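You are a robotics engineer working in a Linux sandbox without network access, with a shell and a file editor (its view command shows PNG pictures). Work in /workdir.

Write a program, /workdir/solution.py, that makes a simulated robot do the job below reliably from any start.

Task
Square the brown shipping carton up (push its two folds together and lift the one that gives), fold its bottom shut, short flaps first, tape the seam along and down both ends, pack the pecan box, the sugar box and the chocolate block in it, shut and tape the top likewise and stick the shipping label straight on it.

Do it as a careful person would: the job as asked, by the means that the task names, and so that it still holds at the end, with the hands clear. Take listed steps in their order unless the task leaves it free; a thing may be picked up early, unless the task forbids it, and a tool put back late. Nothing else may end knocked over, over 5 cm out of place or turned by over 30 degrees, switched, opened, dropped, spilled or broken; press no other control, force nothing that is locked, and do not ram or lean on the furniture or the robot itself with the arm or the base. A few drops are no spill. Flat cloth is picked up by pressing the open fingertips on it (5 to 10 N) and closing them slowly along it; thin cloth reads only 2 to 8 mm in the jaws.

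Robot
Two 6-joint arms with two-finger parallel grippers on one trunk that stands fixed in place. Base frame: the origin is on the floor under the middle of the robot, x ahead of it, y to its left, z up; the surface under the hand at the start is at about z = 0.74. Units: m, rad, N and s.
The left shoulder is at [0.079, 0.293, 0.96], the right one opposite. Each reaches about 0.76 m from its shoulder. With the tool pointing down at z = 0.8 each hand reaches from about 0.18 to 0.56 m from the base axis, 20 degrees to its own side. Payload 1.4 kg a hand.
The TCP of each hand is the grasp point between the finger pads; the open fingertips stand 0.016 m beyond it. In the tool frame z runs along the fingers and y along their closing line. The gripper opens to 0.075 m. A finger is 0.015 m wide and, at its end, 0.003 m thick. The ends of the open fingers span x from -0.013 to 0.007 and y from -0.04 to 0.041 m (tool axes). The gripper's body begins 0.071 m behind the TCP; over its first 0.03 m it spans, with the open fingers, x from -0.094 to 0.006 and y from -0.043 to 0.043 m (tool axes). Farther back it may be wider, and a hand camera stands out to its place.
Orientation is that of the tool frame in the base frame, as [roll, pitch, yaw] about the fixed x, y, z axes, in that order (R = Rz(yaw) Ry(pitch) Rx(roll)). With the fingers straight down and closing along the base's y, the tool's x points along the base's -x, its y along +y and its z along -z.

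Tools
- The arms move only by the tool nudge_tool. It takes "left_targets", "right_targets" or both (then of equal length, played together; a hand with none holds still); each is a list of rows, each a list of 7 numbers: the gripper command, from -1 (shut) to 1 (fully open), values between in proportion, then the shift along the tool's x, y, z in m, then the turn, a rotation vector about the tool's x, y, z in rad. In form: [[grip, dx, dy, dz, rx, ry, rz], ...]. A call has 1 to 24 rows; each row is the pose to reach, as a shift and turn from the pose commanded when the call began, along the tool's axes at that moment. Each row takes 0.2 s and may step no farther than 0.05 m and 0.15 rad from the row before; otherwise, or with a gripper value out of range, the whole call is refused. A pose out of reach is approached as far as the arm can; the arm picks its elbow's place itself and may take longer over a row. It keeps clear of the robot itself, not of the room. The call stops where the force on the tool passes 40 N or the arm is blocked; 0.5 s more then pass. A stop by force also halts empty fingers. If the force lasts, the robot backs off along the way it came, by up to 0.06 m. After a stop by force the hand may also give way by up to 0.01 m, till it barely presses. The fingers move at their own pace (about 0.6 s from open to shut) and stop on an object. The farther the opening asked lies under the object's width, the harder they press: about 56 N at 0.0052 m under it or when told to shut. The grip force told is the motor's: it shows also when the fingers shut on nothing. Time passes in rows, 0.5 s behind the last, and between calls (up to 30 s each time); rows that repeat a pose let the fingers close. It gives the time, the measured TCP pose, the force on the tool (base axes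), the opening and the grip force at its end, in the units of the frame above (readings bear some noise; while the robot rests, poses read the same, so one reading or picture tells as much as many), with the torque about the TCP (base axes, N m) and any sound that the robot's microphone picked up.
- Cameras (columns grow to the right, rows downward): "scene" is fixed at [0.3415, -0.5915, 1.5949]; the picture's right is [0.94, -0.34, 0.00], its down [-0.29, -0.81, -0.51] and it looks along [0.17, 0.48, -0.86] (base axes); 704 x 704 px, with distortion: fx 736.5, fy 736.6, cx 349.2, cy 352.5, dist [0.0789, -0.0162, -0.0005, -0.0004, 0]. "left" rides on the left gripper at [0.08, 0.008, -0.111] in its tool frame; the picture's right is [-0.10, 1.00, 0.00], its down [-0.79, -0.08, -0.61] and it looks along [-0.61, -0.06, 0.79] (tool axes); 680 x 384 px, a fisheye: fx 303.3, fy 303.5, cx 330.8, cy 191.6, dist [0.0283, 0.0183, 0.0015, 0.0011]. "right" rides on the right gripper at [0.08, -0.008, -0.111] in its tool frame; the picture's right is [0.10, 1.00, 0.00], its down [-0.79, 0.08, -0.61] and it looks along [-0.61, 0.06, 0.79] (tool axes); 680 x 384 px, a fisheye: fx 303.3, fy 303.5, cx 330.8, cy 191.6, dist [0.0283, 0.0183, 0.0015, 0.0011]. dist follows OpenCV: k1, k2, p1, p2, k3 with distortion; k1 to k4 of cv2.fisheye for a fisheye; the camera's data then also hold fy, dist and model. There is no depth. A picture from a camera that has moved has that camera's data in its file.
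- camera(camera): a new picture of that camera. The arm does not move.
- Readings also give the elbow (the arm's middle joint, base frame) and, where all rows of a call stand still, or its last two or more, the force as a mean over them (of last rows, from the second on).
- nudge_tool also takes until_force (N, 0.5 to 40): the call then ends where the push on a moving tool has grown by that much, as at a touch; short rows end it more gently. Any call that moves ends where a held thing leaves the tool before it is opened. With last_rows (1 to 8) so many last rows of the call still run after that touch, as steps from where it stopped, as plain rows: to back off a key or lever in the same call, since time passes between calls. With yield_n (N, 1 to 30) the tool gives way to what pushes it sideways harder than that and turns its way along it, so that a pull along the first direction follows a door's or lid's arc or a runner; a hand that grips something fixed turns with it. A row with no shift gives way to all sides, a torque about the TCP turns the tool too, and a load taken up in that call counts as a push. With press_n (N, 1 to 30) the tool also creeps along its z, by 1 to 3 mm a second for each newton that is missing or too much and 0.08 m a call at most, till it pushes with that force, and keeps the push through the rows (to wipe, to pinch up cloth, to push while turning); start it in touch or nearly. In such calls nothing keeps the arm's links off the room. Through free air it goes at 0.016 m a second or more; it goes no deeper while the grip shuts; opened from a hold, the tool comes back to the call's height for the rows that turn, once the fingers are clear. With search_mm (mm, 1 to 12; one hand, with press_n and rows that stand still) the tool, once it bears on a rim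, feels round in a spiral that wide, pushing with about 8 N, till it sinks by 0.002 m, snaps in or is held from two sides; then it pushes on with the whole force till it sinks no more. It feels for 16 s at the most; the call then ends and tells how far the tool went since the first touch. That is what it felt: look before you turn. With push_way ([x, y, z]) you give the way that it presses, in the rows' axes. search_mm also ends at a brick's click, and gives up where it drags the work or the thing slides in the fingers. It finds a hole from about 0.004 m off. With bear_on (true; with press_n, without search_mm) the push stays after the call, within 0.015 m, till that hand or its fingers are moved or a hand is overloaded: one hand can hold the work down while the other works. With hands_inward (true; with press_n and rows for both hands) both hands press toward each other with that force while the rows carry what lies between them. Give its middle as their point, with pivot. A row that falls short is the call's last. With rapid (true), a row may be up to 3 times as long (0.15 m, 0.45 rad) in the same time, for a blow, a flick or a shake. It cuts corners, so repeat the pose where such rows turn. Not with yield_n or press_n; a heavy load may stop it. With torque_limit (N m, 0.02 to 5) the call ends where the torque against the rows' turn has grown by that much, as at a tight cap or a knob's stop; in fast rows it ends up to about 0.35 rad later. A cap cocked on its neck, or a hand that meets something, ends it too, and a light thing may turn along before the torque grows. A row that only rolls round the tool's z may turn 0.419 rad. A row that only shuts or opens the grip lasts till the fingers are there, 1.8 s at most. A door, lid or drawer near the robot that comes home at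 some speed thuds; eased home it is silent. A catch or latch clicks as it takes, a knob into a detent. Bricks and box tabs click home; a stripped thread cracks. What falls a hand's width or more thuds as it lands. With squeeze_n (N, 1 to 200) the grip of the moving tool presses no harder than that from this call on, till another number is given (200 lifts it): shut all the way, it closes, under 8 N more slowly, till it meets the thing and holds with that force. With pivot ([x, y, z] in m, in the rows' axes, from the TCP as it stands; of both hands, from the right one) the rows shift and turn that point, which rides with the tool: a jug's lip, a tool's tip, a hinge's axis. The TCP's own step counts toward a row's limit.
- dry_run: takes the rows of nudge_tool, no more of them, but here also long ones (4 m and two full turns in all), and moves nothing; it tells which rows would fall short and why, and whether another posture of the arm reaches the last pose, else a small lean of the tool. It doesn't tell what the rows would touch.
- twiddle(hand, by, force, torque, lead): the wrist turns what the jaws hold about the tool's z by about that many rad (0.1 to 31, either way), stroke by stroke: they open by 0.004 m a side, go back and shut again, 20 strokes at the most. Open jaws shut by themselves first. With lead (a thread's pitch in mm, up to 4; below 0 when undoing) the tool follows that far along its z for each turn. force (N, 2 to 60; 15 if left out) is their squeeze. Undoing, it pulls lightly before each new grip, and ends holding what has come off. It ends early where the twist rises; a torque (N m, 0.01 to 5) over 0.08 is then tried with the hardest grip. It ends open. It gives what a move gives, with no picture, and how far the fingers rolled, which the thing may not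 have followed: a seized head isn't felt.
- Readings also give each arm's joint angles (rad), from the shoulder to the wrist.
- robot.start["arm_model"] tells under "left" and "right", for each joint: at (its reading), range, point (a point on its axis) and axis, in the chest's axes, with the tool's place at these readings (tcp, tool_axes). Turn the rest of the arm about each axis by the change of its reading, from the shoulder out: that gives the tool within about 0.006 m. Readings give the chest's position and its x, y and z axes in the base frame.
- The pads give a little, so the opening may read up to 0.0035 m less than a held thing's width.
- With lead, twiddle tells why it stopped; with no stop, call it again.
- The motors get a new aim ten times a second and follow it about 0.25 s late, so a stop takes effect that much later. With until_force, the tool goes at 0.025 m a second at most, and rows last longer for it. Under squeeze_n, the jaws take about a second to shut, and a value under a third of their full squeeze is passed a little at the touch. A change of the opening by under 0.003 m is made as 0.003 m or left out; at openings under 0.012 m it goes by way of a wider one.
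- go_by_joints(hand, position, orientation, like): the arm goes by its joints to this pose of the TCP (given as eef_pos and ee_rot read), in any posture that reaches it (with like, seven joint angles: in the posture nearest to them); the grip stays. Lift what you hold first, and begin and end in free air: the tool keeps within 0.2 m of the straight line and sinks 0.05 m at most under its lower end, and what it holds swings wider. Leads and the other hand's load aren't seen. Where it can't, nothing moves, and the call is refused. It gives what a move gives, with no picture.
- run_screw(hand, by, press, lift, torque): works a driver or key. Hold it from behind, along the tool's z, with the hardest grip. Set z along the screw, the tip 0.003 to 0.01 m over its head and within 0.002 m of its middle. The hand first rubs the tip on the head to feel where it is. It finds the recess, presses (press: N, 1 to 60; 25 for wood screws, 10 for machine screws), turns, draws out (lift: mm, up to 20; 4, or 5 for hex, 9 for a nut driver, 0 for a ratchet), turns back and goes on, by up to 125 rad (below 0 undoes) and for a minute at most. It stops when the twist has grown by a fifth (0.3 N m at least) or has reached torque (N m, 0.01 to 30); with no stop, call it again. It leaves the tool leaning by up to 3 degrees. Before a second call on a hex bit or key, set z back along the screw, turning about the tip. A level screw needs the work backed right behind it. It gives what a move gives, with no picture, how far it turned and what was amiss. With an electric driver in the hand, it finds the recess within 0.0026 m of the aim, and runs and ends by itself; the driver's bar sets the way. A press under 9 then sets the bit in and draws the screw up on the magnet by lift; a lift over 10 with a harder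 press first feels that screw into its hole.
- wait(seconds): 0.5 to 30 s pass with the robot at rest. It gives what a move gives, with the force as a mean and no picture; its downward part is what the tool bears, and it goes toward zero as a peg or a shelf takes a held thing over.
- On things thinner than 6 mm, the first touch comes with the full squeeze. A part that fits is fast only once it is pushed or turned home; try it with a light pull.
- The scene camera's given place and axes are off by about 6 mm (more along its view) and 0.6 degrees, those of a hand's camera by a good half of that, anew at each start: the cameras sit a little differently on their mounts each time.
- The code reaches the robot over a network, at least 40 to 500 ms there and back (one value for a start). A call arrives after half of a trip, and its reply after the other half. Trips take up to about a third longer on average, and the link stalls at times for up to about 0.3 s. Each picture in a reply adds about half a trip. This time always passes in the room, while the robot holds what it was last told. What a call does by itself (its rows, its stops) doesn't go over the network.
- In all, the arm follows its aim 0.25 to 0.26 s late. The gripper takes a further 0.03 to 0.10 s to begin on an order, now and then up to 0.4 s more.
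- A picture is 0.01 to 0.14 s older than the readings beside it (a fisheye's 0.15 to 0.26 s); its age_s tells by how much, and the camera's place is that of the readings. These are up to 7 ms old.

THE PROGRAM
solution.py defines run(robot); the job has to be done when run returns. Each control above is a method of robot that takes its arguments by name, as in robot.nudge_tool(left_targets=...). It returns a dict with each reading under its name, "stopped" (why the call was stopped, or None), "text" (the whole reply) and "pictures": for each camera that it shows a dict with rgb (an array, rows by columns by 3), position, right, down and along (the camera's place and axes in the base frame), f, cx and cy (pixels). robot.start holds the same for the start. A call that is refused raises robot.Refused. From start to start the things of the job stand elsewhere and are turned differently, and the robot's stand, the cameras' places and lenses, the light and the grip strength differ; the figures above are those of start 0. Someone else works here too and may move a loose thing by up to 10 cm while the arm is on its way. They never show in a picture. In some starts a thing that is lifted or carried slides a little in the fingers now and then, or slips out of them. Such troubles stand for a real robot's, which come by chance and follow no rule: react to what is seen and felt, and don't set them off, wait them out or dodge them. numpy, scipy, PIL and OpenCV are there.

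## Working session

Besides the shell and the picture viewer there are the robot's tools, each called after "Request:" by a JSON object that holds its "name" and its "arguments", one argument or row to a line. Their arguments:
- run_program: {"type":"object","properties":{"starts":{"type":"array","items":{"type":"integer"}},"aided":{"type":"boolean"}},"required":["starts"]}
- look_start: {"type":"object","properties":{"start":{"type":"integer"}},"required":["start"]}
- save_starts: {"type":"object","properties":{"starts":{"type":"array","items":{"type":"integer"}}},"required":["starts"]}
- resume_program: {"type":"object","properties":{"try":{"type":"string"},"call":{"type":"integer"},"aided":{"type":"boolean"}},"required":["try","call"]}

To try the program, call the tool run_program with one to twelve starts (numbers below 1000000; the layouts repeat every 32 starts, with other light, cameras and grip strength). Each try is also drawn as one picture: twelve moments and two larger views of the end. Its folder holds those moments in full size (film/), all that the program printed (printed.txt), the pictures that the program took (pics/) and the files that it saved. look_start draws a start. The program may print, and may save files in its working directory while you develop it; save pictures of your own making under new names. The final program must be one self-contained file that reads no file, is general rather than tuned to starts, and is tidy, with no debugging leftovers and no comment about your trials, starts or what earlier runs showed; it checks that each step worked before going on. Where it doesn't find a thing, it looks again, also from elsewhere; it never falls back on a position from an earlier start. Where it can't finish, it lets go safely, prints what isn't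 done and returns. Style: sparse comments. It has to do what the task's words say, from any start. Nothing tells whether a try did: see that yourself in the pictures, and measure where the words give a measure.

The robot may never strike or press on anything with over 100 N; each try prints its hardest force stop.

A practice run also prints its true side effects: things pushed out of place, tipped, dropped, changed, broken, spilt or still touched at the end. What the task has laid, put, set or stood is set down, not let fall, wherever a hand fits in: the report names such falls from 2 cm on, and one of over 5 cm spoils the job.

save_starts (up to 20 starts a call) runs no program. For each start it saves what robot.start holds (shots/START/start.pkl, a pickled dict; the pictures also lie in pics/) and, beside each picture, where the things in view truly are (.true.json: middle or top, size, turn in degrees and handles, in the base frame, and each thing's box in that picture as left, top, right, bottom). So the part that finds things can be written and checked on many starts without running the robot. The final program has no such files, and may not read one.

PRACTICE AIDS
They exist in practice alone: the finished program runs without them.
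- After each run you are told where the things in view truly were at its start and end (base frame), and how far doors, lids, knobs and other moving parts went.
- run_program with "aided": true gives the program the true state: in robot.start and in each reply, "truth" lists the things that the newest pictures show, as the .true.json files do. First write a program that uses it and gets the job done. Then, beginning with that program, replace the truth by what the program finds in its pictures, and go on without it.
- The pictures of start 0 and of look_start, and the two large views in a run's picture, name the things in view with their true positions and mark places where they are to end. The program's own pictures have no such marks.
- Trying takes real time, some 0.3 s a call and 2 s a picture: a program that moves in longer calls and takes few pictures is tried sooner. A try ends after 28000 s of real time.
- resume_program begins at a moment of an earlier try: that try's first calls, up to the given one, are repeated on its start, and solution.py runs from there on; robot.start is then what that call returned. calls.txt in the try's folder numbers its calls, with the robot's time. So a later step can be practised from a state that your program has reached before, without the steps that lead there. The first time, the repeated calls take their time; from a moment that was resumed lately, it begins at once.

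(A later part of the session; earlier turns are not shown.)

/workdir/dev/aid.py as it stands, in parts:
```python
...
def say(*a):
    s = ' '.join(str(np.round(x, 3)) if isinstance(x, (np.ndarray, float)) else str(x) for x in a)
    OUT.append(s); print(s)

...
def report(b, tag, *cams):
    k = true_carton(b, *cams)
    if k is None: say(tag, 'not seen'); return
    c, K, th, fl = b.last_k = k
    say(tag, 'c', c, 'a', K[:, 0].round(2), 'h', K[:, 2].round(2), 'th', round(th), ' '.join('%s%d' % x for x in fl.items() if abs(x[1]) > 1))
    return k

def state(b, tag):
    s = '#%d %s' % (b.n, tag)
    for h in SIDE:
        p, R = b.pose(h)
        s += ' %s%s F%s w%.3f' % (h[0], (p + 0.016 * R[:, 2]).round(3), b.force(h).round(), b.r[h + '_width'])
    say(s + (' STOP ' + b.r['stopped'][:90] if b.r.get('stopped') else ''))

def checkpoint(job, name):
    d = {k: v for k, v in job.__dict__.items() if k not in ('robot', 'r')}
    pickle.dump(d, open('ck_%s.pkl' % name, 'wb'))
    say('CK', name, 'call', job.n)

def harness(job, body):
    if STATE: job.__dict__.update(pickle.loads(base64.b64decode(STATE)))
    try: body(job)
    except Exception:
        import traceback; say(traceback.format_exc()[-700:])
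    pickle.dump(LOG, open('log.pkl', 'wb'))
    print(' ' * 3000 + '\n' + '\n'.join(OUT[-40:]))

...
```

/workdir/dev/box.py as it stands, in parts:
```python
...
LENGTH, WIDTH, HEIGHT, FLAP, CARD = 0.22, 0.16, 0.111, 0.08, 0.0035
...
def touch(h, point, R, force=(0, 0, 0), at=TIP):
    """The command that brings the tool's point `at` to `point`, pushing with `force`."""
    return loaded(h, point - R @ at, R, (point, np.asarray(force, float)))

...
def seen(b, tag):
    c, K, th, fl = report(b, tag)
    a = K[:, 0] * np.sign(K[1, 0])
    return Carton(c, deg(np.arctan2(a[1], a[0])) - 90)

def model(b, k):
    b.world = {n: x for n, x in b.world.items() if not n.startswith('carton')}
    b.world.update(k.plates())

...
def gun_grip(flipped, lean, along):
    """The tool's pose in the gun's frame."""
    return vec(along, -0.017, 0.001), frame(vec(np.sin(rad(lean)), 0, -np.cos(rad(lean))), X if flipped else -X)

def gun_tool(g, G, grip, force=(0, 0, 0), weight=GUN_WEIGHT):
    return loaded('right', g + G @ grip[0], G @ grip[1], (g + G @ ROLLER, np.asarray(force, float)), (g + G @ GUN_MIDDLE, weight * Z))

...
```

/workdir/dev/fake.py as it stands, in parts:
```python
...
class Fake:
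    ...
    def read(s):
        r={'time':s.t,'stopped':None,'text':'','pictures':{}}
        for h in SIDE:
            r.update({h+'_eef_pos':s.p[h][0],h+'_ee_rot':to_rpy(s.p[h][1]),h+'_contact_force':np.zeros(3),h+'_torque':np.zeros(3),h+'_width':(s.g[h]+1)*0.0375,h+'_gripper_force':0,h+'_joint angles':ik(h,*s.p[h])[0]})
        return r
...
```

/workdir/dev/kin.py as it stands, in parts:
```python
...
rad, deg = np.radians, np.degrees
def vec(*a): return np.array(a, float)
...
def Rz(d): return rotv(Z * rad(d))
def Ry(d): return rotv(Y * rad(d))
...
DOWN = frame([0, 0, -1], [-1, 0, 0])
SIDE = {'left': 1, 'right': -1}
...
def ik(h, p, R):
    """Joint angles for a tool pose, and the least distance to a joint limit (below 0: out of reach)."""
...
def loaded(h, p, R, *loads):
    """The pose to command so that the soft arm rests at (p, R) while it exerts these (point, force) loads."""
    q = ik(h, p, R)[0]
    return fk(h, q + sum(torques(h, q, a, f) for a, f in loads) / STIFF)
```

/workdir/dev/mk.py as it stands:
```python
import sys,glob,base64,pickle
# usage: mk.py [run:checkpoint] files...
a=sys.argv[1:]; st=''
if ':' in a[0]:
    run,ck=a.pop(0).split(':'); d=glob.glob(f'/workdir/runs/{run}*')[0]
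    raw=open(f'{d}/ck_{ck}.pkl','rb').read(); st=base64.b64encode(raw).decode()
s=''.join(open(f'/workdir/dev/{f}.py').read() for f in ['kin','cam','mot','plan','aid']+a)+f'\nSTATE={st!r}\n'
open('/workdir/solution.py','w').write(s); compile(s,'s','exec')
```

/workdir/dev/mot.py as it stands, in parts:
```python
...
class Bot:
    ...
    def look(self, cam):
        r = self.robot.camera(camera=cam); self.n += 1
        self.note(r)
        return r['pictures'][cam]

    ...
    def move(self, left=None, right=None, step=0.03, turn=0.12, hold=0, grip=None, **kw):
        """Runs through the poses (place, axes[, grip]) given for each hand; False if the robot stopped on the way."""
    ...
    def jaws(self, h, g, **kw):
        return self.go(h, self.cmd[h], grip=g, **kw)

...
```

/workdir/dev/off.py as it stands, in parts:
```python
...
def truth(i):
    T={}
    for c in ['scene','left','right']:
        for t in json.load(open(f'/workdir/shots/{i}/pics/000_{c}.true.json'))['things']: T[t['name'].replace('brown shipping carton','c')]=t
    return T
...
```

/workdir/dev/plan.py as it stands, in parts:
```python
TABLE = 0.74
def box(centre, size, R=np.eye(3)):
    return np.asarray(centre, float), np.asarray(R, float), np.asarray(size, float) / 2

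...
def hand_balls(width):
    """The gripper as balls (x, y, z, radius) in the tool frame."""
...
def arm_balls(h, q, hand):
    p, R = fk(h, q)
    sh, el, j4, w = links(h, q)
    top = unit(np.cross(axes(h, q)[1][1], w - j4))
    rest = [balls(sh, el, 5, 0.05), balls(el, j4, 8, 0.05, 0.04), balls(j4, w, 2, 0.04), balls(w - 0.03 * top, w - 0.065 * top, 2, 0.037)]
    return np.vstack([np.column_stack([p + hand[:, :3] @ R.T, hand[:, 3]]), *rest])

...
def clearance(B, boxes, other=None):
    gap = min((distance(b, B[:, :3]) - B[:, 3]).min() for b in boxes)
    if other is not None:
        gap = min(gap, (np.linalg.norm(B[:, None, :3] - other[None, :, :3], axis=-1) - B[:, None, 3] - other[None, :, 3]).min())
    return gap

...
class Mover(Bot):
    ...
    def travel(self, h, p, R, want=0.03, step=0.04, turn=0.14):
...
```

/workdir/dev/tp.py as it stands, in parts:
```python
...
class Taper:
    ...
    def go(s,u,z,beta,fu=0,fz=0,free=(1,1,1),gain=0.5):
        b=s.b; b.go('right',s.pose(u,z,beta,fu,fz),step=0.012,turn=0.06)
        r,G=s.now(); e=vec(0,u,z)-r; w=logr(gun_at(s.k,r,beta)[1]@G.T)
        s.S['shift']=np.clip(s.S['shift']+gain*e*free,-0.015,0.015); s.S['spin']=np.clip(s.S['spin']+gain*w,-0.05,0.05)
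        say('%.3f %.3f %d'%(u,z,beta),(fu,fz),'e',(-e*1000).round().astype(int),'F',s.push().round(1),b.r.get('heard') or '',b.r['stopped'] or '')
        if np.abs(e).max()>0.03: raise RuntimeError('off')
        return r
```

```bash
cd /workdir/dev; for f in e7 e10 e13 e15 e16 e17 e18 e19; do echo "#### $f"; cat $f.py; done; cat fake.py off.py mont.py
```

```text
#### e7
def hinge(b,*cams):
    for c in cams:
        tell(b,c)
        w=[x['now'] if 'back' not in n else 180-x['now'] for n,x in b.truth.items() if 'wall' in n]
        if w: return w[0]
def run(robot):
    b = Bot(robot)
    cx, yl = 0.42, 0.21
    corr={h:np.zeros(3) for h in SIDE}
    def P(h,p,tilt,F=(0,0,0)):
        R=Rx(-SIDE[h]*tilt)@Ry(-20)@DOWN
        return loaded(h,p+corr[h]-0.016*R[:,2],R,(p,vec(*F)))
    def tipof(h):
        p,R=b.pose(h); return p+0.016*R[:,2]
    b.move(left=[P('left',vec(cx,yl+0.022,z),7) for z in (0.86,0.736)], right=[P('right',vec(cx,yl-0.392,z),7) for z in (0.86,0.742)], grip={'left':-1,'right':-1})
    b.move(left=P('left',vec(cx,yl+0.010,0.738),7,(0,-3,-2)),right=P('right',vec(cx,yl-0.376,0.745),7,(0,3,0)),step=0.008)
    out=[]
    def AC(a):
        ya=yl-0.16*(1-np.cos(rad(min(a,90))))*np.clip((a-10)/20,0,1)
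        return vec(cx,ya,0.7435),vec(cx,ya-0.22-0.16*np.cos(rad(a)),0.7435+0.16*np.sin(rad(a)))
    def poses(F,a):
        A,C=AC(a)
        d=unit(A-C)
        tl=np.interp(a,[20,55,105],[7,15,57]); tr=np.interp(a,[20,90],[7,-15])
        up=np.clip((a-20)/15,0,1)
        return P('left',A+vec(0,0.010-0.006*up,-0.0055+0.008*up),tl,-F*d[1]*Y+Z*(-2*(1-up)-F*d[2]*up*0.7)-2*up*Y),P('right',C+vec(0,0.004,-0.008)+vec(0,-0.008,0)*np.clip((a-20)/70,0,1),tr,F*d)
    def note(tag):
        b.show(tag)
        t=hinge(b,'right','scene')
        c=b.truth.get('c',{})
        out.append('%s th%s L%s R%s f%s%s %s y%s t%s'%(tag,t,tipof('left').round(3),tipof('right').round(3),b.force('left')[1:].round(),b.force('right')[1:].round(),c.get('centre'),c.get('yaw'),c.get('tilt')))
        return t
    def step(F,a):
        l,r=poses(F,a)
        if not b.move(left=l,right=r,step=0.015): b.show('stop'); print('\n'.join(out)); raise SystemExit
        for h in SIDE: corr[h][0]-=0.4*(tipof(h)[0]-cx)
    for F in (10,16,20,24,26,28,30):
        step(F,11)
        if F>20 and note('F%d'%F)>6: break
    for F,a in ((26,14),(23,18),(20,24),(18,30),(16,38),(15,46),(14,55),(13,65),(12,75),(11,85),(10,95),(9,105)):
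        step(F,a)
        if a>30:
            e=tipof('left')[1]-AC(a)[0][1]-0.005
            corr['left'][1]-=0.5*e
        if a in (30,46,65,85,105): note('a%d'%a)
    def over(a,F=10):
        A,C=AC(a)
        phi=np.interp(a,[105,135],[22,5])
        return P('right',C+vec(0,-0.006,-0.006),-20,F*vec(0,np.sin(rad(phi)),-np.cos(rad(phi))))
    b.go('right',over(110,11),step=0.015)
    p,R=b.pose('left'); b.go('left',(p-0.1*R[:,2],R),(vec(0.42,0.32,0.93),Ry(-20)@DOWN)); note('alone')
    for top,hold in ((135,0),(135,10),(155,0)):
        b.go('right',*[over(a) for a in np.linspace(110,top,4)],step=0.015)
        if hold: b.wait(hold)
        note('over%d'%top)
        b.go('right',*[over(a,F) for a,F in ((110,5),(90,0),(75,-1),(60,-2))],step=0.015); note(' back')
        b.go('right',*[over(a,F) for a,F in ((75,0),(90,4),(105,11))],step=0.015)
    b.go('right',*[over(a,F) for a,F in ((90,0),(75,-1),(60,-2))],step=0.015); note(' back')
    print(' '*1200+'\n'+'\n'.join(out))
#### e10
def tip_pose(h,p,R,F=(0,0,0)):
    return loaded(h,p-0.016*R[:,2],R,(p,np.asarray(F,float)))
def flapgrip(K,c,psi,flex,along=0,back=0):
    a,w,h=K.T
    hinge=c+0.082*w-0.0555*h+along*a
    hf=np.cos(rad(flex))*h-np.sin(rad(flex))*w
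    z=np.cos(rad(psi))*hf+np.sin(rad(psi))*a
    y=-unit(np.cross(hf,a))
    return hinge-0.058*hf-back*z, np.column_stack([np.cross(y,z),y,z])
def body(b):
    for n,c,sz,y in (('pecan',[0.436,0.316,0.762],[0.115,0.055,0.045],87),('sugar',[0.275,-0.273,0.762],[0.1,0.052,0.044],75),('choc',[0.29,0.36,0.753],[0.085,0.05,0.026],-92),('feeder',[0.53,0.31,0.777],[0.12,0.146,0.075],-90),('gun',[0.489,-0.316,0.769],[0.307,0.125,0.058],10),('leaflet',[0.78,0.02,0.87],[0.19,0.42,0.265],0)):
        b.world[n]=box(c,sz,Rz(y))
    c,K,th,_=report(b,'start'); carton_boxes(b,c,K)
    p,R=flapgrip(K,c,35,15); p[2]=c[2]+0.082
    b.jaws('right',1)
    b.travel('right',p-0.07*R[:,2],R)
    b.go('right',(p,R),step=0.015); b.jaws('right',-1); state(b,'grip'); report(b,'grip')
    ways=[]
    for phi in np.linspace(15,99,8):
        yaw=np.interp(phi,[50,99],[0,-30])
        z=0.76+0.083*abs(np.cos(rad(phi-9)))+0.1355*np.sin(rad(phi-9))
        ways.append(flapgrip(Rz(yaw)@rotv(K[:,0]*rad(phi-9))@K,vec(c[0],c[1],z),35,9))
    b.go('right',*ways[:4]); report(b,'mid')
    b.go('right',*ways[4:]); state(b,'hang'); report(b,'hang')
    K1=Rz(-30)@rotv(K[:,0]*np.pi/2)@K; c1=vec(c[0],c[1],0.874)
    b.go('right',flapgrip(K1,c1,35,0),step=0.01); report(b,'down')
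    K1=Rz(30)@K1
    b.go('right',flapgrip(K1,c1,35,-15),step=0.01); report(b,'yawed')
    b.jaws('right',1); p,R=b.cmd['right']; b.go('right',(p-0.07*R[:,2],R))
    c,K,th,_=report(b,'free')
    carton_boxes(b,c,K); checkpoint(b,'stood')
    a=K[:,0]; yaw=deg(np.arctan2(a[1],a[0]))-90
    def P(h,phi,off=0,F=0,r=0.055):
        s=SIDE[h]; f=rad(phi)
        d=np.cos(f)*Z-s*np.sin(f)*a; n=s*np.cos(f)*a+np.sin(f)*Z
        tip=c+s*0.11*a+0.052*Z+r*d+(0.0035+off)*n+Rz(yaw)@vec(-0.02,0,0)
        R=Rz(yaw)@Ry(-15)@Rx(-s*np.interp(phi,[0,90],[35,5]))@DOWN
        return loaded(h,tip+s*0.039*R[:,1]-0.016*R[:,2],R,(tip,-n*F))
    def both(*ways,**kw): return b.move(**{h:[P(h,*w) for w in ways] for h in SIDE},**kw)
    for h in SIDE:
        b.travel(h,*P(h,0,0.04)); check(b,h,[P(h,f) for f in (0,45,90,135)])
    both((0,0.03),grip={'left':1,'right':1}); state(b,'near')
    both((0,),(20,0,2),(45,0,4),step=0.015); state(b,'45'); report(b,'45')
    both((70,0,4),(90,0,3),step=0.015); state(b,'90'); report(b,'90')
    both((90,0.05),step=0.015); report(b,'off')
    both((90,0,2),(110,0,2),(135,0,2),step=0.015); state(b,'135'); report(b,'135')
    both((110,),(90,0.0),(90,0.05),step=0.015); report(b,'off')
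    b.wait(10); report(b,'off10')
    checkpoint(b,'short')
def run(robot): harness(Mover(robot),body)
#### e13
def body(b):
    k=seen(b,'start'); model(b,k)
    def both(f,*ways,**kw): return b.move(**{h:[f(k,h,**w) for w in ways] for h in SIDE},**kw)
    D=dict
    for h in SIDE:
        gaps(b,h,[poke(k,h,a) for a in (0,45,95)],('carton flap left','carton flap right'),0.0)
        gaps(b,h,[tuck(k,h,a) for a in (50,95,135)],('carton flap left','carton flap right'),0.0)
        b.jaws(h,-1); b.travel(h,*poke(k,h,0,off=0.03))
    for w in (D(angle=5,force=1),D(angle=10,force=2),D(angle=20,force=3),D(angle=35,force=4),D(angle=65,force=4),D(angle=95,force=4)):
        both(poke,w,step=0.015); state(b,w['angle']); r=report(b,'  ')
        if w['angle']==10: b.wait(5); r=report(b,'  wait')
        if r[2]<70: return
    both(poke,D(angle=70),D(angle=45,off=0.01),D(angle=20,off=0.04))
    k=seen(b,'pre'); k.angles.update(left=50,right=50); model(b,k); checkpoint(b,'pre')
    for h in SIDE: b.travel(h,*tuck(k,h,45,off=0.035))
    both(tuck,D(angle=50),D(angle=90,force=4),D(angle=115,force=5),D(angle=138,force=6),step=0.015); state(b,'135'); report(b,'135')
    b.wait(10)
    both(tuck,D(angle=110),D(angle=80),D(angle=50,off=0.03),step=0.015); k=seen(b,'tucked'); k.angles.update(left=70,right=70); model(b,k); checkpoint(b,'tucked')
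def run(robot): harness(Mover(robot),body)
#### e15
def gun_truth(b,tag='gun'):
    for c in ('scene','right','left'):
        b.truth={}; b.look(c); t=b.truth.get('red tape gun')
        if t: say(tag,t['centre'],t['yaw'],t['tilt']); return vec(*t['centre']),Rz(t['yaw'])
def park(b,h):
    p,R=b.cmd[h]; b.go(h,(p-0.04*R[:,2],R)); b.travel(h,vec(0.33,0.3*SIDE[h],1.03),Ry(-25)@DOWN)
def body(b):
    k=seen(b,'start'); k.angles.update(left=80,right=90); model(b,k)
    def both(f,*ways,**kw): return b.move(**{h:[f(k,h,**w) for w in ways] for h in SIDE},**kw)
    D=dict
    both(tuck,D(angle=70),D(angle=90,force=3),D(angle=115,force=5),step=0.015)
    a=145
    for i in range(6):
        b.move(left=tuck(k,'left',a,6),right=tuck(k,'right',130,5)); r=report(b,'tuck%d'%a); e=153-r[3].get('lb',153)
        if e<2: break
        a+=min(0.6*e,8)
    b.wait(12)
    both(tuck,D(angle=110),D(angle=80),D(angle=50,off=0.03),step=0.015); k=seen(b,'tucked'); k.angles.update(left=90,right=90); model(b,k)
    for h in SIDE: park(b,h)
    checkpoint(b,'tucked')
    swivel(b,k,(0.45,0.0),68)
    k=seen(b,'turned'); k.angles.update(left=90,right=90); model(b,k); checkpoint(b,'turned')
    for h in SIDE:
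        b.jaws(h,-1); b.travel(h,*shove(k,h,0,off=0.03))
    for w in (D(angle=10,force=3),D(angle=25,force=4),D(angle=45,force=5),D(angle=70,force=5),D(angle=90,force=7)):
        both(shove,w,step=0.015); state(b,w['angle']); r=report(b,'  ')
        if w['angle']==45 and min(r[3].get('bb',90),r[3].get('fb',90))<20: return
    k=seen(b,'shut'); k.angles.update(left=90,right=90,near=90,far=90); model(b,k)
    b.wait(10)
    b.move(right=shove(k,'right',90,8,u=-0.07,tilt=45,r=0.045),left=span(k,0.03,8,0.03),step=0.008); state(b,'aside'); report(b,'aside')
    b.go('left',(*span(k,0.03,8,0.03),-0.7),(*span(k,0.03,8,0.0),1),span(k,0.03,14),step=0.005); state(b,'span')
    p,R=b.cmd['right']; b.go('right',(p-0.06*R[:,2]+0.04*Z,R)); k=seen(b,'held'); k.angles.update(left=90,right=90,near=90,far=90); model(b,k); b.k=k.__dict__
    checkpoint(b,'held')
    g,G=vec(0.489,-0.316,0.769),Rz(10)
    n=gun_grip(False,20,-0.065); p,R=gun_tool(g,G,n,weight=0)
    b.jaws('right',0.5); b.travel('right',p-0.07*R[:,2],R); b.go('right',(p,R),step=0.015); b.jaws('right',-1); state(b,'gun')
    del b.world['gun']
    roll=g+G@vec(0.037,0.009,0)
    way=[(roll-Rz(y)@vec(0.037,0.009,0)+0.008*Z,Rz(y)) for y in np.linspace(10,75,5)]
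    b.go('right',*[gun_tool(*w,n) for w in way],step=0.015); state(b,'swung')
    g,G=way[-1][0]-0.008*Z,way[-1][1]; b.go('right',gun_tool(g,G,n,weight=0)); b.jaws('right',0.5)
    p,R=b.cmd['right']; b.go('right',(p-0.07*R[:,2],R))
    if 'Fake' not in str(b.robot): g,G=gun_truth(b)
    b.world['gun']=box(g,[0.307,0.125,0.058],G)
    f=gun_grip(True,10,-0.05); p,R=gun_tool(g,G,f,weight=0); say('flipped',ik('right',p,R)[1])
    b.travel('right',p-0.07*R[:,2],R); b.go('right',(p,R),step=0.015); b.jaws('right',-1); state(b,'gun'); b.look('right')
    b.go('right',gun_tool(g+0.1*Z,G,f),step=0.015); state(b,'lifted'); gun_truth(b)
    del b.world['gun']; b.held['right']=gun_balls(f)
    checkpoint(b,'gun')
def run(robot): harness(Mover(robot),body)
#### e16
def gun_truth(b,tag='gun'):
    for c in ('scene','right','left'):
        b.truth={}; b.look(c); t=b.truth.get('red tape gun')
        if t: say(tag,t['centre'],t['yaw'],t['tilt']); return vec(*t['centre']),Rz(t['yaw'])
def park(b,h):
    p,R=b.cmd[h]; b.go(h,(p-0.04*R[:,2],R)); b.travel(h,vec(0.33,0.3*SIDE[h],1.03),Ry(-25)@DOWN)
def body(b):
    k=seen(b,'start'); k.angles.update(left=90,right=90); model(b,k)
    def both(f,*ways,**kw): return b.move(**{h:[f(k,h,**w) for w in ways] for h in SIDE},**kw)
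    D=dict
    def tip(h): p,R=b.pose(h); return p+R@TIP
    for h,r in (('left',0.035),('right',0.062)):
        b.jaws(h,-1); b.travel(h,*shove(k,h,0,off=0.03,r=r))
    for f in (3,7,8.5,10,11.5,13):
        a=min(2.5*f,25)
        b.move(right=shove(k,'right',a,r=0.06/np.cos(rad(a)),side=f),left=shove(k,'left',f,r=0.035,side=f),step=0.015); state(b,f); t=report(b,'  ')
        gap=(tip('left')-tip('right'))@k.v; say('gap',gap)
        if gap<0.128: break
    for a,f,r in ((50,7,0.066),(70,7,0.062),(90,14,0.06)):
        c=f*np.cos(rad(a))
        b.move(right=shove(k,'right',a,f,r=r),left=shove(k,'left',c,c,r=0.035),step=0.015); state(b,a); t=report(b,'  ')
    if t[3].get('fb',0)<80: return
    k=seen(b,'half')
    b.go('left',shove(k,'left',0,off=0.01,r=0.035),shove(k,'left',0,off=0.01,r=0.062),step=0.015)
    g0=(k.at(0.084,0,0)-tip('right'))@k.v
    for f in (3,7,8.5,10,11.5,13):
        a=min(2.5*f,25)
        b.move(left=shove(k,'left',a,r=0.06/np.cos(rad(a)),side=f),right=shove(k,'right',90,17,r=0.06,side=min(5,0.7*f)),step=0.015); state(b,f); t=report(b,'  ')
        gap=g0-(tip('left')-tip('right'))@k.v; say('went',gap)
        if gap>0.034: break
    for a,f,r in ((50,7,0.066),(70,7,0.062),(90,8,0.055)):
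        c=f*np.cos(rad(a))
        b.move(left=shove(k,'left',a,f,r=r),right=shove(k,'right',90,15 if a<80 else 8,r=0.06,side=0.7*c),step=0.015); state(b,a); t=report(b,'  ')
    if t[3].get('bb',0)<80: return
    k=seen(b,'shut'); k.angles.update(left=90,right=90,near=90,far=90); model(b,k)
    b.wait(10)
    b.move(right=shove(k,'right',90,8,u=-0.07,tilt=45,r=0.045),left=span(k,0.03,8,0.03),step=0.008); state(b,'aside'); report(b,'aside')
    b.go('left',(*span(k,0.03,8,0.03),-0.7),(*span(k,0.03,8,0.0),1),span(k,0.03,14),step=0.005); state(b,'span')
    p,R=b.cmd['right']; b.go('right',(p-0.06*R[:,2]+0.04*Z,R)); k=seen(b,'held'); k.angles.update(left=90,right=90,near=90,far=90); model(b,k); b.k=k.__dict__
    checkpoint(b,'held')
    g,G=vec(0.489,-0.316,0.769),Rz(10)
    n=gun_grip(False,20,-0.065); p,R=gun_tool(g,G,n,weight=0)
    b.jaws('right',0.5); b.travel('right',p-0.07*R[:,2],R); b.go('right',(p,R),step=0.015); b.jaws('right',-1); state(b,'gun')
    del b.world['gun']
    roll=g+G@vec(0.037,0.009,0)
    way=[(roll-Rz(y)@vec(0.037,0.009,0)+0.008*Z,Rz(y)) for y in np.linspace(10,75,5)]
    b.go('right',*[gun_tool(*w,n) for w in way],step=0.015); state(b,'swung')
    g,G=way[-1][0]-0.008*Z,way[-1][1]; b.go('right',gun_tool(g,G,n,weight=0)); b.jaws('right',0.5)
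    p,R=b.cmd['right']; b.go('right',(p-0.07*R[:,2],R))
    if 'Fake' not in str(b.robot): g,G=gun_truth(b)
    b.world['gun']=box(g,[0.307,0.125,0.058],G)
    f=gun_grip(True,10,-0.05); p,R=gun_tool(g,G,f,weight=0); say('flipped',ik('right',p,R)[1])
    b.travel('right',p-0.07*R[:,2],R); b.go('right',(p,R),step=0.015); b.jaws('right',-1); state(b,'gun'); b.look('right')
    b.go('right',gun_tool(g+0.1*Z,G,f),step=0.015); state(b,'lifted'); gun_truth(b)
    del b.world['gun']; b.held['right']=gun_balls(f)
    checkpoint(b,'gun')
def run(robot): harness(Mover(robot),body)
#### e17
def gun_truth(b,tag='gun'):
    for c in ('scene','left','right'):
        b.truth={}; b.look(c); t=b.truth.get('red tape gun')
        if t: say(tag,t['centre'],t['yaw'],t['tilt'],t.get('handles')); return t
def body(b):
    f=gun_grip(True,10,-0.05); b.cmd['right']=gun_tool(vec(0.523,-0.34,0.869),Rz(75),f); b.grip['right']=-1
    state(b,'start'); gun_truth(b)
    k=seen(b,'start'); k.angles.update(left=90,right=90,near=90,far=90); model(b,k)
    b.held['right']=gun_balls(f)
    g,G=gun_at(k,k.at(0,-0.15,0.04),85); say('want',g)
    b.travel('right',*gun_tool(g,G,f)); state(b,'over'); gun_truth(b); b.look('left'); b.look('right')
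    checkpoint(b,'gun')
def run(robot): harness(Mover(robot),body)
#### e18
def body(b):
    k=seen(b,'start'); k.angles.update(left=90,right=90,near=90,far=90); model(b,k); T=Taper(b,k); T.S['bias']=vec(0.006,-0.002,-0.014)
    b.go('left',span(k,0.03,15))
    T.go(-0.145,0,85,gain=0); T.go(-0.14,-0.05,85); T.go(-0.14,-0.05,85)
    W=(1,0,1); P=(1,1,0)
    for f in (2,6): T.go(-END,-0.05,85,f,free=W)
    roller_truth(b,k)
    for z in (-0.03,-0.012): T.go(-END,z,85,6,0.7,free=W)
    T.go(-END,-0.005,85,1,0.7,free=W)
    T.go(-END,RIM+0.007,85,0.3,0.7,free=(1,0,0)); r=T.go(-0.103,RIM+0.005,85,0.7,0.5)
    if r[1]<-0.11: r=T.go(-0.1,RIM+0.005,85,0.7,0.5)
    for f in (2,6): T.go(-0.103,RIM,85,0.5,-f,free=P)
    T.go(-0.09,RIM,85,0.7,-6,free=P); checkpoint(b,'top')
    b.go('left',span(k,0.04,0,z=0.015),(*span(k,0.06,0,v=0.05,z=0.03),-1),shove(k,'left',90,off=0.02,r=0.025,tilt=40,u=0.02),shove(k,'left',90,15,r=0.025,tilt=40,u=0.02),step=0.015)
    state(b,'aside'); report(b,'aside','scene'); checkpoint(b,'aside')
    for u in np.arange(-0.07,0.106,0.034): T.go(u,RIM,round(np.interp(u,[-0.095,0.1],[80,42])),0.7,-6,free=P)
    roller_truth(b,k); report(b,'end','scene'); checkpoint(b,'end')
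    T.go(0.11,RIM,40,0.7,-1,free=P); T.go(END+0.007,RIM,40,0.7,-0.3,free=(1,0,0)); T.go(END+0.005,-0.012,40,0.5,-0.7)
    for f in (2,6): T.go(END,-0.012,40,-f,-0.5,free=W)
    for z in (-0.03,-0.05): T.go(END,z,40,-6,-0.7,free=W)
    roller_truth(b,k); b.look('left'); report(b,'down','scene'); checkpoint(b,'down')
def run(robot): harness(Mover(robot),body)
#### e19
def body(b):
    k=Carton([0.454,-0.004,0.876],66.5); k.angles.update(left=90,right=90,near=90,far=90); model(b,k); T=Taper(b,k)
    W=(1,0,1)
    for beta in (45,50,55,60,66):
        T.go(END-0.004,-0.05,beta,-4,-0.5,free=W); b.look('scene')
        if 'snap' in str(b.r.get('heard')): break
    else:
        for z in (-0.06,-0.07): T.go(END-0.004,z,beta,-4,-0.7,free=W)
    roller_truth(b,k); checkpoint(b,'tilted')
    T.go(END+0.02,-0.05,beta); T.go(END+0.05,-0.04,beta); b.look('scene'); b.look('left')
    T.go(END+0.05,0.05,beta); b.look('scene'); b.look('left')
    p,R=b.cmd['left']; b.go('left',(p+0.12*Z,R)); report(b,'free','left'); b.look('scene')
    checkpoint(b,'cut')
def run(robot): harness(Mover(robot),body)
# kinematic dry run of solution.py: fake.py [cx cy cz yaw_of_a updown]
import sys,os,io,contextlib
os.makedirs('/tmp/fake',exist_ok=True); os.chdir('/tmp/fake')
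G={}; exec(compile(open('/workdir/solution.py').read(),'/workdir/solution.py','exec'),G); globals().update({k:v for k,v in G.items() if not k.startswith('__')})
st=pickle.loads(base64.b64decode(STATE)) if STATE else {'cmd':{h:(vec(0.33,0.16*SIDE[h],0.956),DOWN) for h in SIDE},'grip':{h:1 for h in SIDE}}
class Fake:
    class Refused(Exception): pass
    def __init__(s):
        s.p=dict(st['cmd']); s.g=dict(st['grip']); s.t=0; s.start=s.read()
    def read(s):
        r={'time':s.t,'stopped':None,'text':'','pictures':{}}
        for h in SIDE:
            r.update({h+'_eef_pos':s.p[h][0],h+'_ee_rot':to_rpy(s.p[h][1]),h+'_contact_force':np.zeros(3),h+'_torque':np.zeros(3),h+'_width':(s.g[h]+1)*0.0375,h+'_gripper_force':0,h+'_joint angles':ik(h,*s.p[h])[0]})
        return r
    def nudge_tool(s,left_targets=None,right_targets=None,**kw):
        for h,rows in (('left',left_targets),('right',right_targets)):
            if rows is None: continue
            A=np.array([[0]*7]+rows); assert len(rows)<=24
            assert np.linalg.norm(np.diff(A[:,1:4],axis=0),axis=1).max()<=0.05
            p,R=s.p[h]; s.p[h]=(p+R@A[-1,1:4],R@rotv(A[-1,4:])); s.g[h]=A[-1,0]; n=len(rows)
        s.t+=0.2*n+0.7
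        return s.read()
    def wait(s,seconds): s.t+=seconds; return s.read()
    def go_by_joints(s,hand,position,orientation): s.p[hand]=(vec(*position),rpy(orientation)); return s.read()
    def camera(s,camera): return {'pictures':{camera:None}}
if len(sys.argv)>1:
    a=list(map(float,sys.argv[1:])); A=Rz(a[3])@X; H=Z*a[4]
    k=(vec(*a[:3]),np.column_stack([A,np.cross(H,A),H]),90,{})
else: k=st.get('last_k')
G['true_carton']=lambda b,*c:k
G['report']=lambda b,tag,*c:k
G['state']=lambda *a:None
G["gun_truth"]=lambda *a:None; G["roller_truth"]=lambda *a:(None,None)
f=io.StringIO()
with contextlib.redirect_stdout(f): G['run'](Fake())
print(f.getvalue().split(' '*3000)[0])
import json,glob,os
from PIL import Image
for f in ['kin','cam']: exec(open(f'/workdir/dev/{f}.py').read())
def rundir(run): return sorted(glob.glob('/workdir/runs/*'))[-1] if run=='last' else glob.glob(f'/workdir/runs/{run}*')[0]
def load(path):
    d=json.load(open(path+'.json')); d['rgb']=np.array(Image.open(path+'.png').convert('RGB')); return Cam(d)
def pic(run,name): return load(f'{rundir(run)}/pics/{name}')
def truth(i):
    T={}
    for c in ['scene','left','right']:
        for t in json.load(open(f'/workdir/shots/{i}/pics/000_{c}.true.json'))['things']: T[t['name'].replace('brown shipping carton','c')]=t
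    return T
def save(ims,cols=1,path='/tmp/a.png'):
    h=max(i.shape[0] for i in ims); w=max(i.shape[1] for i in ims)
    W=np.zeros((h*-(-len(ims)//cols),w*cols,3),np.uint8)
    for k,i in enumerate(ims):
        if i.ndim==2: i=np.dstack([i]*3)
        W[k//cols*h:k//cols*h+i.shape[0],k%cols*w:k%cols*w+i.shape[1]]=i
    Image.fromarray(W).save(path)
import sys,glob,os
from PIL import Image, ImageDraw
# usage: mont.py run cols width pattern...   (pattern: glob within pics/, optional @x0,y0,x1,y1 crop)
run=sys.argv[1]; cols=int(sys.argv[2]); w=int(sys.argv[3])
d=sorted(glob.glob('/workdir/runs/*'))[-1] if run=='last' else glob.glob(f'/workdir/runs/{run}*')[0]
ims=[]
for pat in sys.argv[4:]:
    crop=None
    if '@' in pat: pat,c=pat.split('@'); crop=tuple(map(int,c.split(',')))
    fs=sorted(glob.glob(f'{d}/{pat}' if '/' in pat else f'{d}/pics/{pat}.png'))
    for f in fs:
        if os.path.basename(f).startswith('000') and '000' not in pat: continue
        im=Image.open(f).convert('RGB')
        if crop: im=im.crop(crop)
        im=im.resize((w,int(w*im.height/im.width)),Image.LANCZOS)
        ImageDraw.Draw(im).text((3,3),os.path.basename(f)[:-4],fill=(255,255,0)); ims.append(im)
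rows=[ims[i:i+cols] for i in range(0,len(ims),cols)]
W=Image.new('RGB',(w*cols,sum(max(i.height for i in r) for r in rows))); y=0
for r in rows:
    for k,i in enumerate(r): W.paste(i,(k*w,y))
    y+=max(i.height for i in r)
W.save('/tmp/a.png'); print(d,W.size,len(ims))
```

```bash
cd /workdir; ls runs/043_start27 runs/043_start27/film runs/043_start27/pics | head -60; cat /tmp/t6.py
```

```text
runs/043_start27:
calls.txt
ck_cut.pkl
ck_tilted.pkl
film
film.png
log.pkl
pics
printed.txt
solution.py

runs/043_start27/film:
00_336s.png
01_355s.png
02_373s.png
03_381s.png
04_382s.png
05_384s.png
06_384s.png
07_384s.png
08_387s.png
09_390s.png
10_392s.png
11_392s.png

runs/043_start27/pics:
306_scene.json
306_scene.png
308_scene.json
308_scene.png
310_scene.json
310_scene.png
311_scene.json
311_scene.png
314_scene.json
314_scene.png
315_left.json
315_left.png
317_scene.json
317_scene.png
318_left.json
318_left.png
320_left.json
320_left.png
321_scene.json
321_scene.png
exec(open('/workdir/dev/off.py').read())
for f in ['mot','plan','box']: exec(open(f'/workdir/dev/{f}.py').read())
hand=hand_balls(0.075); table=box([0.75,0,0.69],[1.2,2,0.1])
def pose(cx,phi,phi0,a,sg,dirn,half,ext):
    Q=Ry(dirn*phi)
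    zc=0.745+ext*abs(np.sin(rad(phi)))+(0.1355*np.cos(rad(phi)) if phi<90 else -0.059*np.cos(rad(phi)))
    c=vec(cx,0,zc); t=Q@Ry(phi0)@Z; s=Q@Ry(phi0)@X
    z=-Y*np.cos(rad(a))+s*np.sin(rad(a)); y=sg*t
    R=np.column_stack([np.cross(y,z),y,z])
    return c+half*Y-0.016*z,R,box(c-Q@Z*0.038,[2*ext,2*half,0.195],Q)
def score(*o):
    p,R,B=pose(*o); p,R=loaded('left',p,R,(p,-6*Y)); q,m=ik('left',p,R)
    p,R,B=pose(*o); q,m2=ik('left',p,R); m=min(m,m2)
    if m<0: return m,q
    S=arm_balls('left',q,hand); far=np.r_[hand[:,2]<-0.03,np.ones(len(S)-len(hand),bool)]
    return min(m,10*clearance(S,[table]),10*clearance(S[far],[B])+0.05),q

for half,ext in ((0.0835,0.1135),(0.1135,0.0835)):
 for cx in (0.40,0.46):
  for lo in (0,90):
   res=[]
   for dirn in (1,-1):
    for sg in (1,-1):
     for phi0 in range(-180,180,10):
      for a in (30,40,50):
        res.append((round(float(min(score(cx,ph,phi0-dirn*lo,a,sg,dirn,half,ext)[0] for ph in np.linspace(lo,lo+90,5))),2),dirn,sg,phi0,a))
   print(half,cx,lo,*sorted(res)[::-1][:6])
```

View /workdir/runs/043_start27/film/11_392s.png

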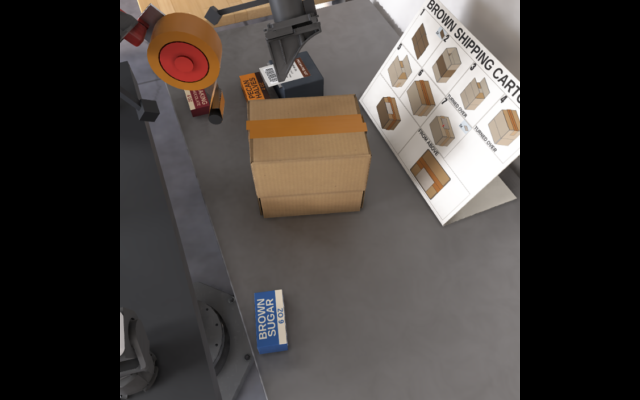

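View /workdir/start0/pics/000_scene.png

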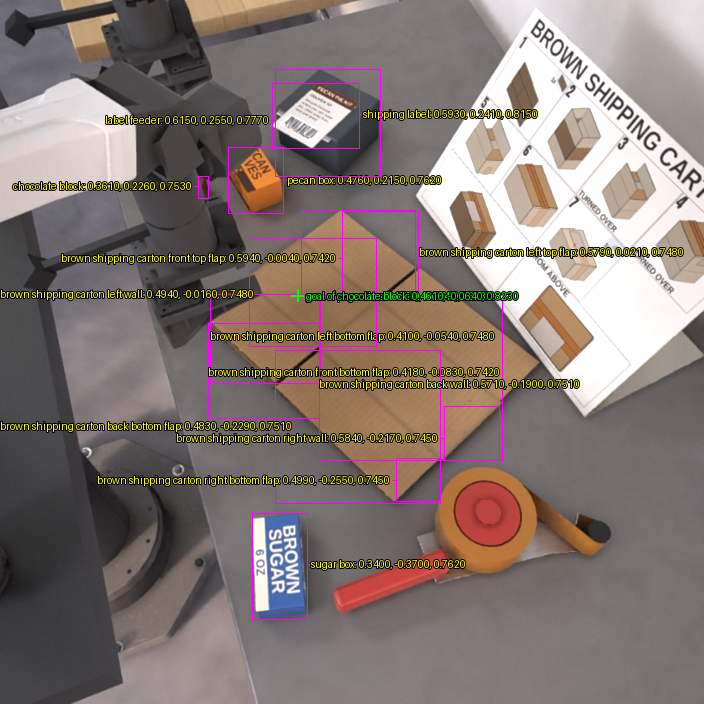

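```bash
cat > /tmp/t7.py <<'E'
exec(open('/workdir/dev/off.py').read())
for f in ['mot','plan','box']: exec(open(f'/workdir/dev/{f}.py').read())
hand=hand_balls(0.075); table=box([0.75,0,0.69],[1.2,2,0.1])
def pose(h,yaw,phi,phi0,a,sg,up):
    s_=SIDE[h]; A=Rz(yaw-90); Q=A@Ry(phi); ext=0.1135; half=0.0835
    zc=0.75+ext*abs(np.sin(rad(phi)))+(0.1355*np.cos(rad(phi)) if phi<90 else -0.059*np.cos(rad(phi)))
    c=vec(0.45,0,zc); t=Q@Ry(phi0)@Z; s=Q@Ry(phi0)@X; n=s_*A@Y
    z=-n*np.cos(rad(a))+s*np.sin(rad(a)); y=sg*t
    R=np.column_stack([np.cross(y,z),y,z])
    return c+half*n-0.016*z-up*Q@Z,R,box(c-Q@Z*0.038,[2*ext,2*half,0.195],Q),n
def score(h,*o):
    p,R,B,n=pose(h,*o); m=ik(h,*loaded(h,p,R,(p,-6*n)))[1]
    q,m2=ik(h,p,R); m=min(m,m2)
    if m<0: return m,q
    S=arm_balls(h,q,hand); far=np.r_[hand[:,2]<-0.03,np.ones(len(S)-len(hand),bool)]
    return min(m,10*clearance(S,[table]),10*clearance(S[far],[B])+0.1),q
for yaw in (70,90):
 for lo,up in ((0,0.0),(90,0.02),(90,0.04)):
  for h in SIDE:
   res=[]
   for sg in (1,-1):
     for phi0 in range(-180,180,10):
      for a in (20,30,40,50):
        res.append((round(float(min(score(h,yaw,ph,phi0-lo,a,sg,up)[0] for ph in np.linspace(lo,lo+90,5))),2),sg,phi0,a))
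   print(yaw,lo,up,h,*sorted(res)[::-1][:5])
E
python3 /tmp/t7.py
```

```text
70 0 0.0 left (0.11, -1, 0, 40) (0.06, -1, 0, 30) (0.01, -1, 0, 50) (-0.06, 1, 0, 30) (-0.08, -1, 10, 50)
70 0 0.0 right (0.24, -1, 50, 20) (0.24, -1, 40, 20) (0.2, -1, 60, 20) (0.13, -1, 70, 20) (0.11, -1, 70, 30)
70 90 0.02 left (0.1, -1, 0, 30) (0.03, -1, 10, 50) (-0.01, -1, 0, 40) (-0.03, -1, 10, 40) (-0.06, 1, 10, 40)
70 90 0.02 right (0.24, -1, 50, 20) (0.2, -1, 60, 20) (0.13, -1, 70, 20) (0.11, -1, 70, 30) (0.11, -1, 60, 30)
70 90 0.04 left (0.04, -1, 0, 30) (-0.03, -1, 10, 50) (-0.08, -1, 10, 40) (-0.08, -1, 0, 40) (-0.14, 1, 10, 40)
70 90 0.04 right (0.22, -1, 50, 20) (0.2, -1, 60, 20) (0.13, -1, 70, 20) (0.11, -1, 70, 30) (0.11, -1, 60, 30)
90 0 0.0 left (0.3, -1, 30, 30) (0.3, -1, 20, 40) (0.3, -1, 20, 30) (0.27, -1, 20, 50) (0.27, -1, 20, 20)
90 0 0.0 right (0.3, 1, 30, 30) (0.3, 1, 20, 40) (0.3, 1, 20, 30) (0.27, 1, 20, 50) (0.27, 1, 20, 20)
90 90 0.02 left (0.29, -1, 30, 40) (0.21, 1, 30, 20) (0.21, -1, 20, 30) (0.19, 1, 40, 20) (0.19, -1, 30, 50)
90 90 0.02 right (0.29, 1, 30, 40) (0.21, 1, 20, 30) (0.21, -1, 30, 20) (0.19, 1, 30, 50) (0.19, -1, 40, 20)
90 90 0.04 left (0.3, -1, 30, 30) (0.29, -1, 30, 40) (0.24, -1, 30, 20) (0.22, -1, 40, 20) (0.21, 1, 30, 20)
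90 90 0.04 right (0.3, 1, 30, 30) (0.29, 1, 30, 40) (0.24, 1, 30, 20) (0.22, 1, 40, 20) (0.21, -1, 30, 20)
```

```bash
cd /tmp; sed -n '1,/return min(m,10/p' t7.py > t8.py; cat >> t8.py <<'E'
for yaw in (60,70,80,90):
  for h in SIDE:
    print(yaw,h,'first',[round(float(score(h,yaw,ph,30,35,-SIDE[h],0.0)[0]),2) for ph in (0,22,45,67,90)],'second',[round(float(score(h,yaw,ph,-60,35,-SIDE[h],0.04)[0]),2) for ph in (90,112,135,157,180)])
for ph in (0,45,90): print(score('left',90,ph,30,35,-1,0)[1], pose('left',90,ph,30,35,-1,0)[1].round(2).tolist())
E
python3 t8.py
```

```text
60 left first [0.25, 0.39, -0.33, -1.15, -2.04] second [0.24, 0.39, -0.0, -0.74, -2.03]
60 right first [0.06, -0.22, -0.45, -0.64, -0.81] second [-0.16, -0.28, -0.51, -0.68, -0.81]
70 left first [0.33, 0.39, 0.34, -0.19, -0.85] second [0.32, 0.39, 0.39, -0.03, -0.84]
70 right first [0.16, -0.05, -0.23, -0.35, -0.42] second [-0.08, -0.1, -0.28, -0.38, -0.42]
80 left first [0.39, 0.39, 0.39, 0.31, -0.14] second [0.39, 0.39, 0.39, 0.39, -0.11]
80 right first [0.26, 0.13, 0.02, -0.03, -0.01] second [0.11, 0.09, -0.01, -0.05, -0.01]
90 left first [0.39, 0.34, 0.31, 0.3, 0.32] second [0.38, 0.32, 0.29, 0.3, 0.33]
90 right first [0.39, 0.34, 0.31, 0.3, 0.32] second [0.38, 0.32, 0.29, 0.3, 0.33]
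[ 0.1261  0.5728  2.386  -0.9394  0.7225  1.6661] [[-0.71, -0.5, 0.5], [-0.57, -0.0, -0.82], [0.41, -0.87, -0.29]]
[0.1122 0.4468 1.9425 0.3447 0.6478 1.7509] [[-0.21, -0.97, 0.15], [-0.57, -0.0, -0.82], [0.79, -0.26, -0.55]]
[0.0985 0.9471 1.373  1.2126 0.5672 1.73  ] [[0.41, -0.87, -0.29], [-0.57, -0.0, -0.82], [0.71, 0.5, -0.5]]
```

```bash
cd /workdir/dev; cat >> box.py <<'E'

def park(b, h):
    p, R = b.cmd[h]; b.go(h, (p - 0.04 * R[:, 2], R)); b.travel(h, vec(0.33, 0.3 * SIDE[h], 1.03), Ry(-25) @ DOWN)

def clasp(h, c, Q, slant, along, force=0, off=0, lift=0):
    """Open fingertips on a long wall of the carton, whose axes Q have y across the seam and z toward its bottom."""
    n, T = SIDE[h] * Q[:, 1], Q @ Ry(slant)
    z, y = -n * np.cos(rad(35)) + T[:, 0] * np.sin(rad(35)), -SIDE[h] * T[:, 2]
    return touch(h, c + (WIDTH / 2 + CARD + 0.002 + off) * n + along * Q[:, 2], np.column_stack([np.cross(y, z), y, z]), lift * Z - force * n)

def rolled(c, yaw, angle, clear=0.0):
    """Centre and axes of the carton, rolled forward from bottom up by angle, with its lowest edge clear of the table."""
    s, k = np.sin(rad(angle)), np.cos(rad(angle))
    z = TABLE + clear + (LENGTH / 2 + CARD) * abs(s) + max((HEIGHT / 2 + FLAP) * k, -(HEIGHT / 2 + CARD) * k)
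    return vec(c[0], c[1], z), Rz(yaw - 90) @ Ry(angle)
E
cat > e20.py <<'E'
def body(b):
    k=seen(b,'start'); k.angles.update(left=90,right=90,near=90,far=90); model(b,k)
    f=gun_grip(True,10,-0.05); g,G=vec(0.523,-0.34,0.769),Rz(75)
    park(b,'left')
    b.travel('right',*gun_tool(g+0.06*Z,G,f)); b.go('right',gun_tool(g+0.005*Z,G,f),gun_tool(g,G,f,weight=0),step=0.01); state(b,'down')
    b.jaws('right',0.5); b.held['right']=np.zeros((0,4)); p,R=b.cmd['right']; b.go('right',(p-0.07*R[:,2],R)); b.world['gun']=box(g,[0.307,0.125,0.058],G)
    b.look('scene'); t=b.truth.get('red tape gun'); say('gun',t and (t['centre'],t['yaw']))
    checkpoint(b,'laid')
    def both(grip,*ways,**kw): return b.move(**{h:[clasp(h,*rolled(*w[:4]),*grip,*w[4:]) for w in ways] for h in SIDE},**kw)
    c,yaw=k.c,k.yaw; home=vec(0.45,0)
    for start,grip in ((0,(30,0)),(90,(-60,-0.025))):
        for h in SIDE:
            b.jaws(h,0.9); b.travel(h,*clasp(h,*rolled(c,yaw,start),*grip,off=0.03))
        both(grip,(c,yaw,start,0,0,0),(c,yaw,start,0,6,0),step=0.01); state(b,'clasp'); report(b,'  ','scene')
        both(grip,((c[:2]+home)/2,(yaw+90)/2,start,0.008,6,0,0.5),(home,90,start,0.012,6,0,0.5),step=0.01,turn=0.06); state(b,'yawed'); report(b,'  ','scene')
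        for part in ((10,20,30,45),(55,65,75,85,90)):
            both(grip,*[(home,90,start+a,0.012,6,0,0.5) for a in part],step=0.012,turn=0.07); state(b,'roll'); report(b,'  ','scene')
        both(grip,(home,90,start+90,-0.004,6,0),(home,90,start+90,-0.002,0,0),(home,90,start+90,0,0,0.03),step=0.008); r=report(b,'set')
        c,yaw=home,90
        C,Q=rolled(c,yaw,start+90); b.world={n:x for n,x in b.world.items() if not n.startswith('carton')}; b.world['carton']=box(C-0.038*Q[:,2],[0.227,0.167,0.195],Q)
        checkpoint(b,'roll%d'%start)
def run(robot): harness(Mover(robot),body)
E
cd ..; python3 dev/mk.py 043:cut box tp e20; python3 dev/fake.py 0.459 0.006 0.876 162 -1
```

```text
   limit left -0.045 [0.2445 0.7199 0.6936 1.5812 1.039  0.0436]
gun ([0.254, 0.087, 1.12], -22.0)
CK laid call 279
CK roll0 call 288
CK roll90 call 297
```

```bash
cd /workdir; sed -i "s/    park(b,'left')/    b.travel('left',vec(0.33,0.3,1.03),Ry(-25)@DOWN)/" dev/e20.py; python3 dev/mk.py 043:cut box tp e20; python3 dev/fake.py 0.459 0.006 0.876 162 -1; tail -3 runs/043_start27/calls.txt
```

```text
gun ([0.254, 0.087, 1.12], -22.0)
CK laid call 278
CK roll0 call 287
CK roll90 call 296

269 391.6 s nudge_tool
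270 391.7 s camera
271 392.0 s camera
```

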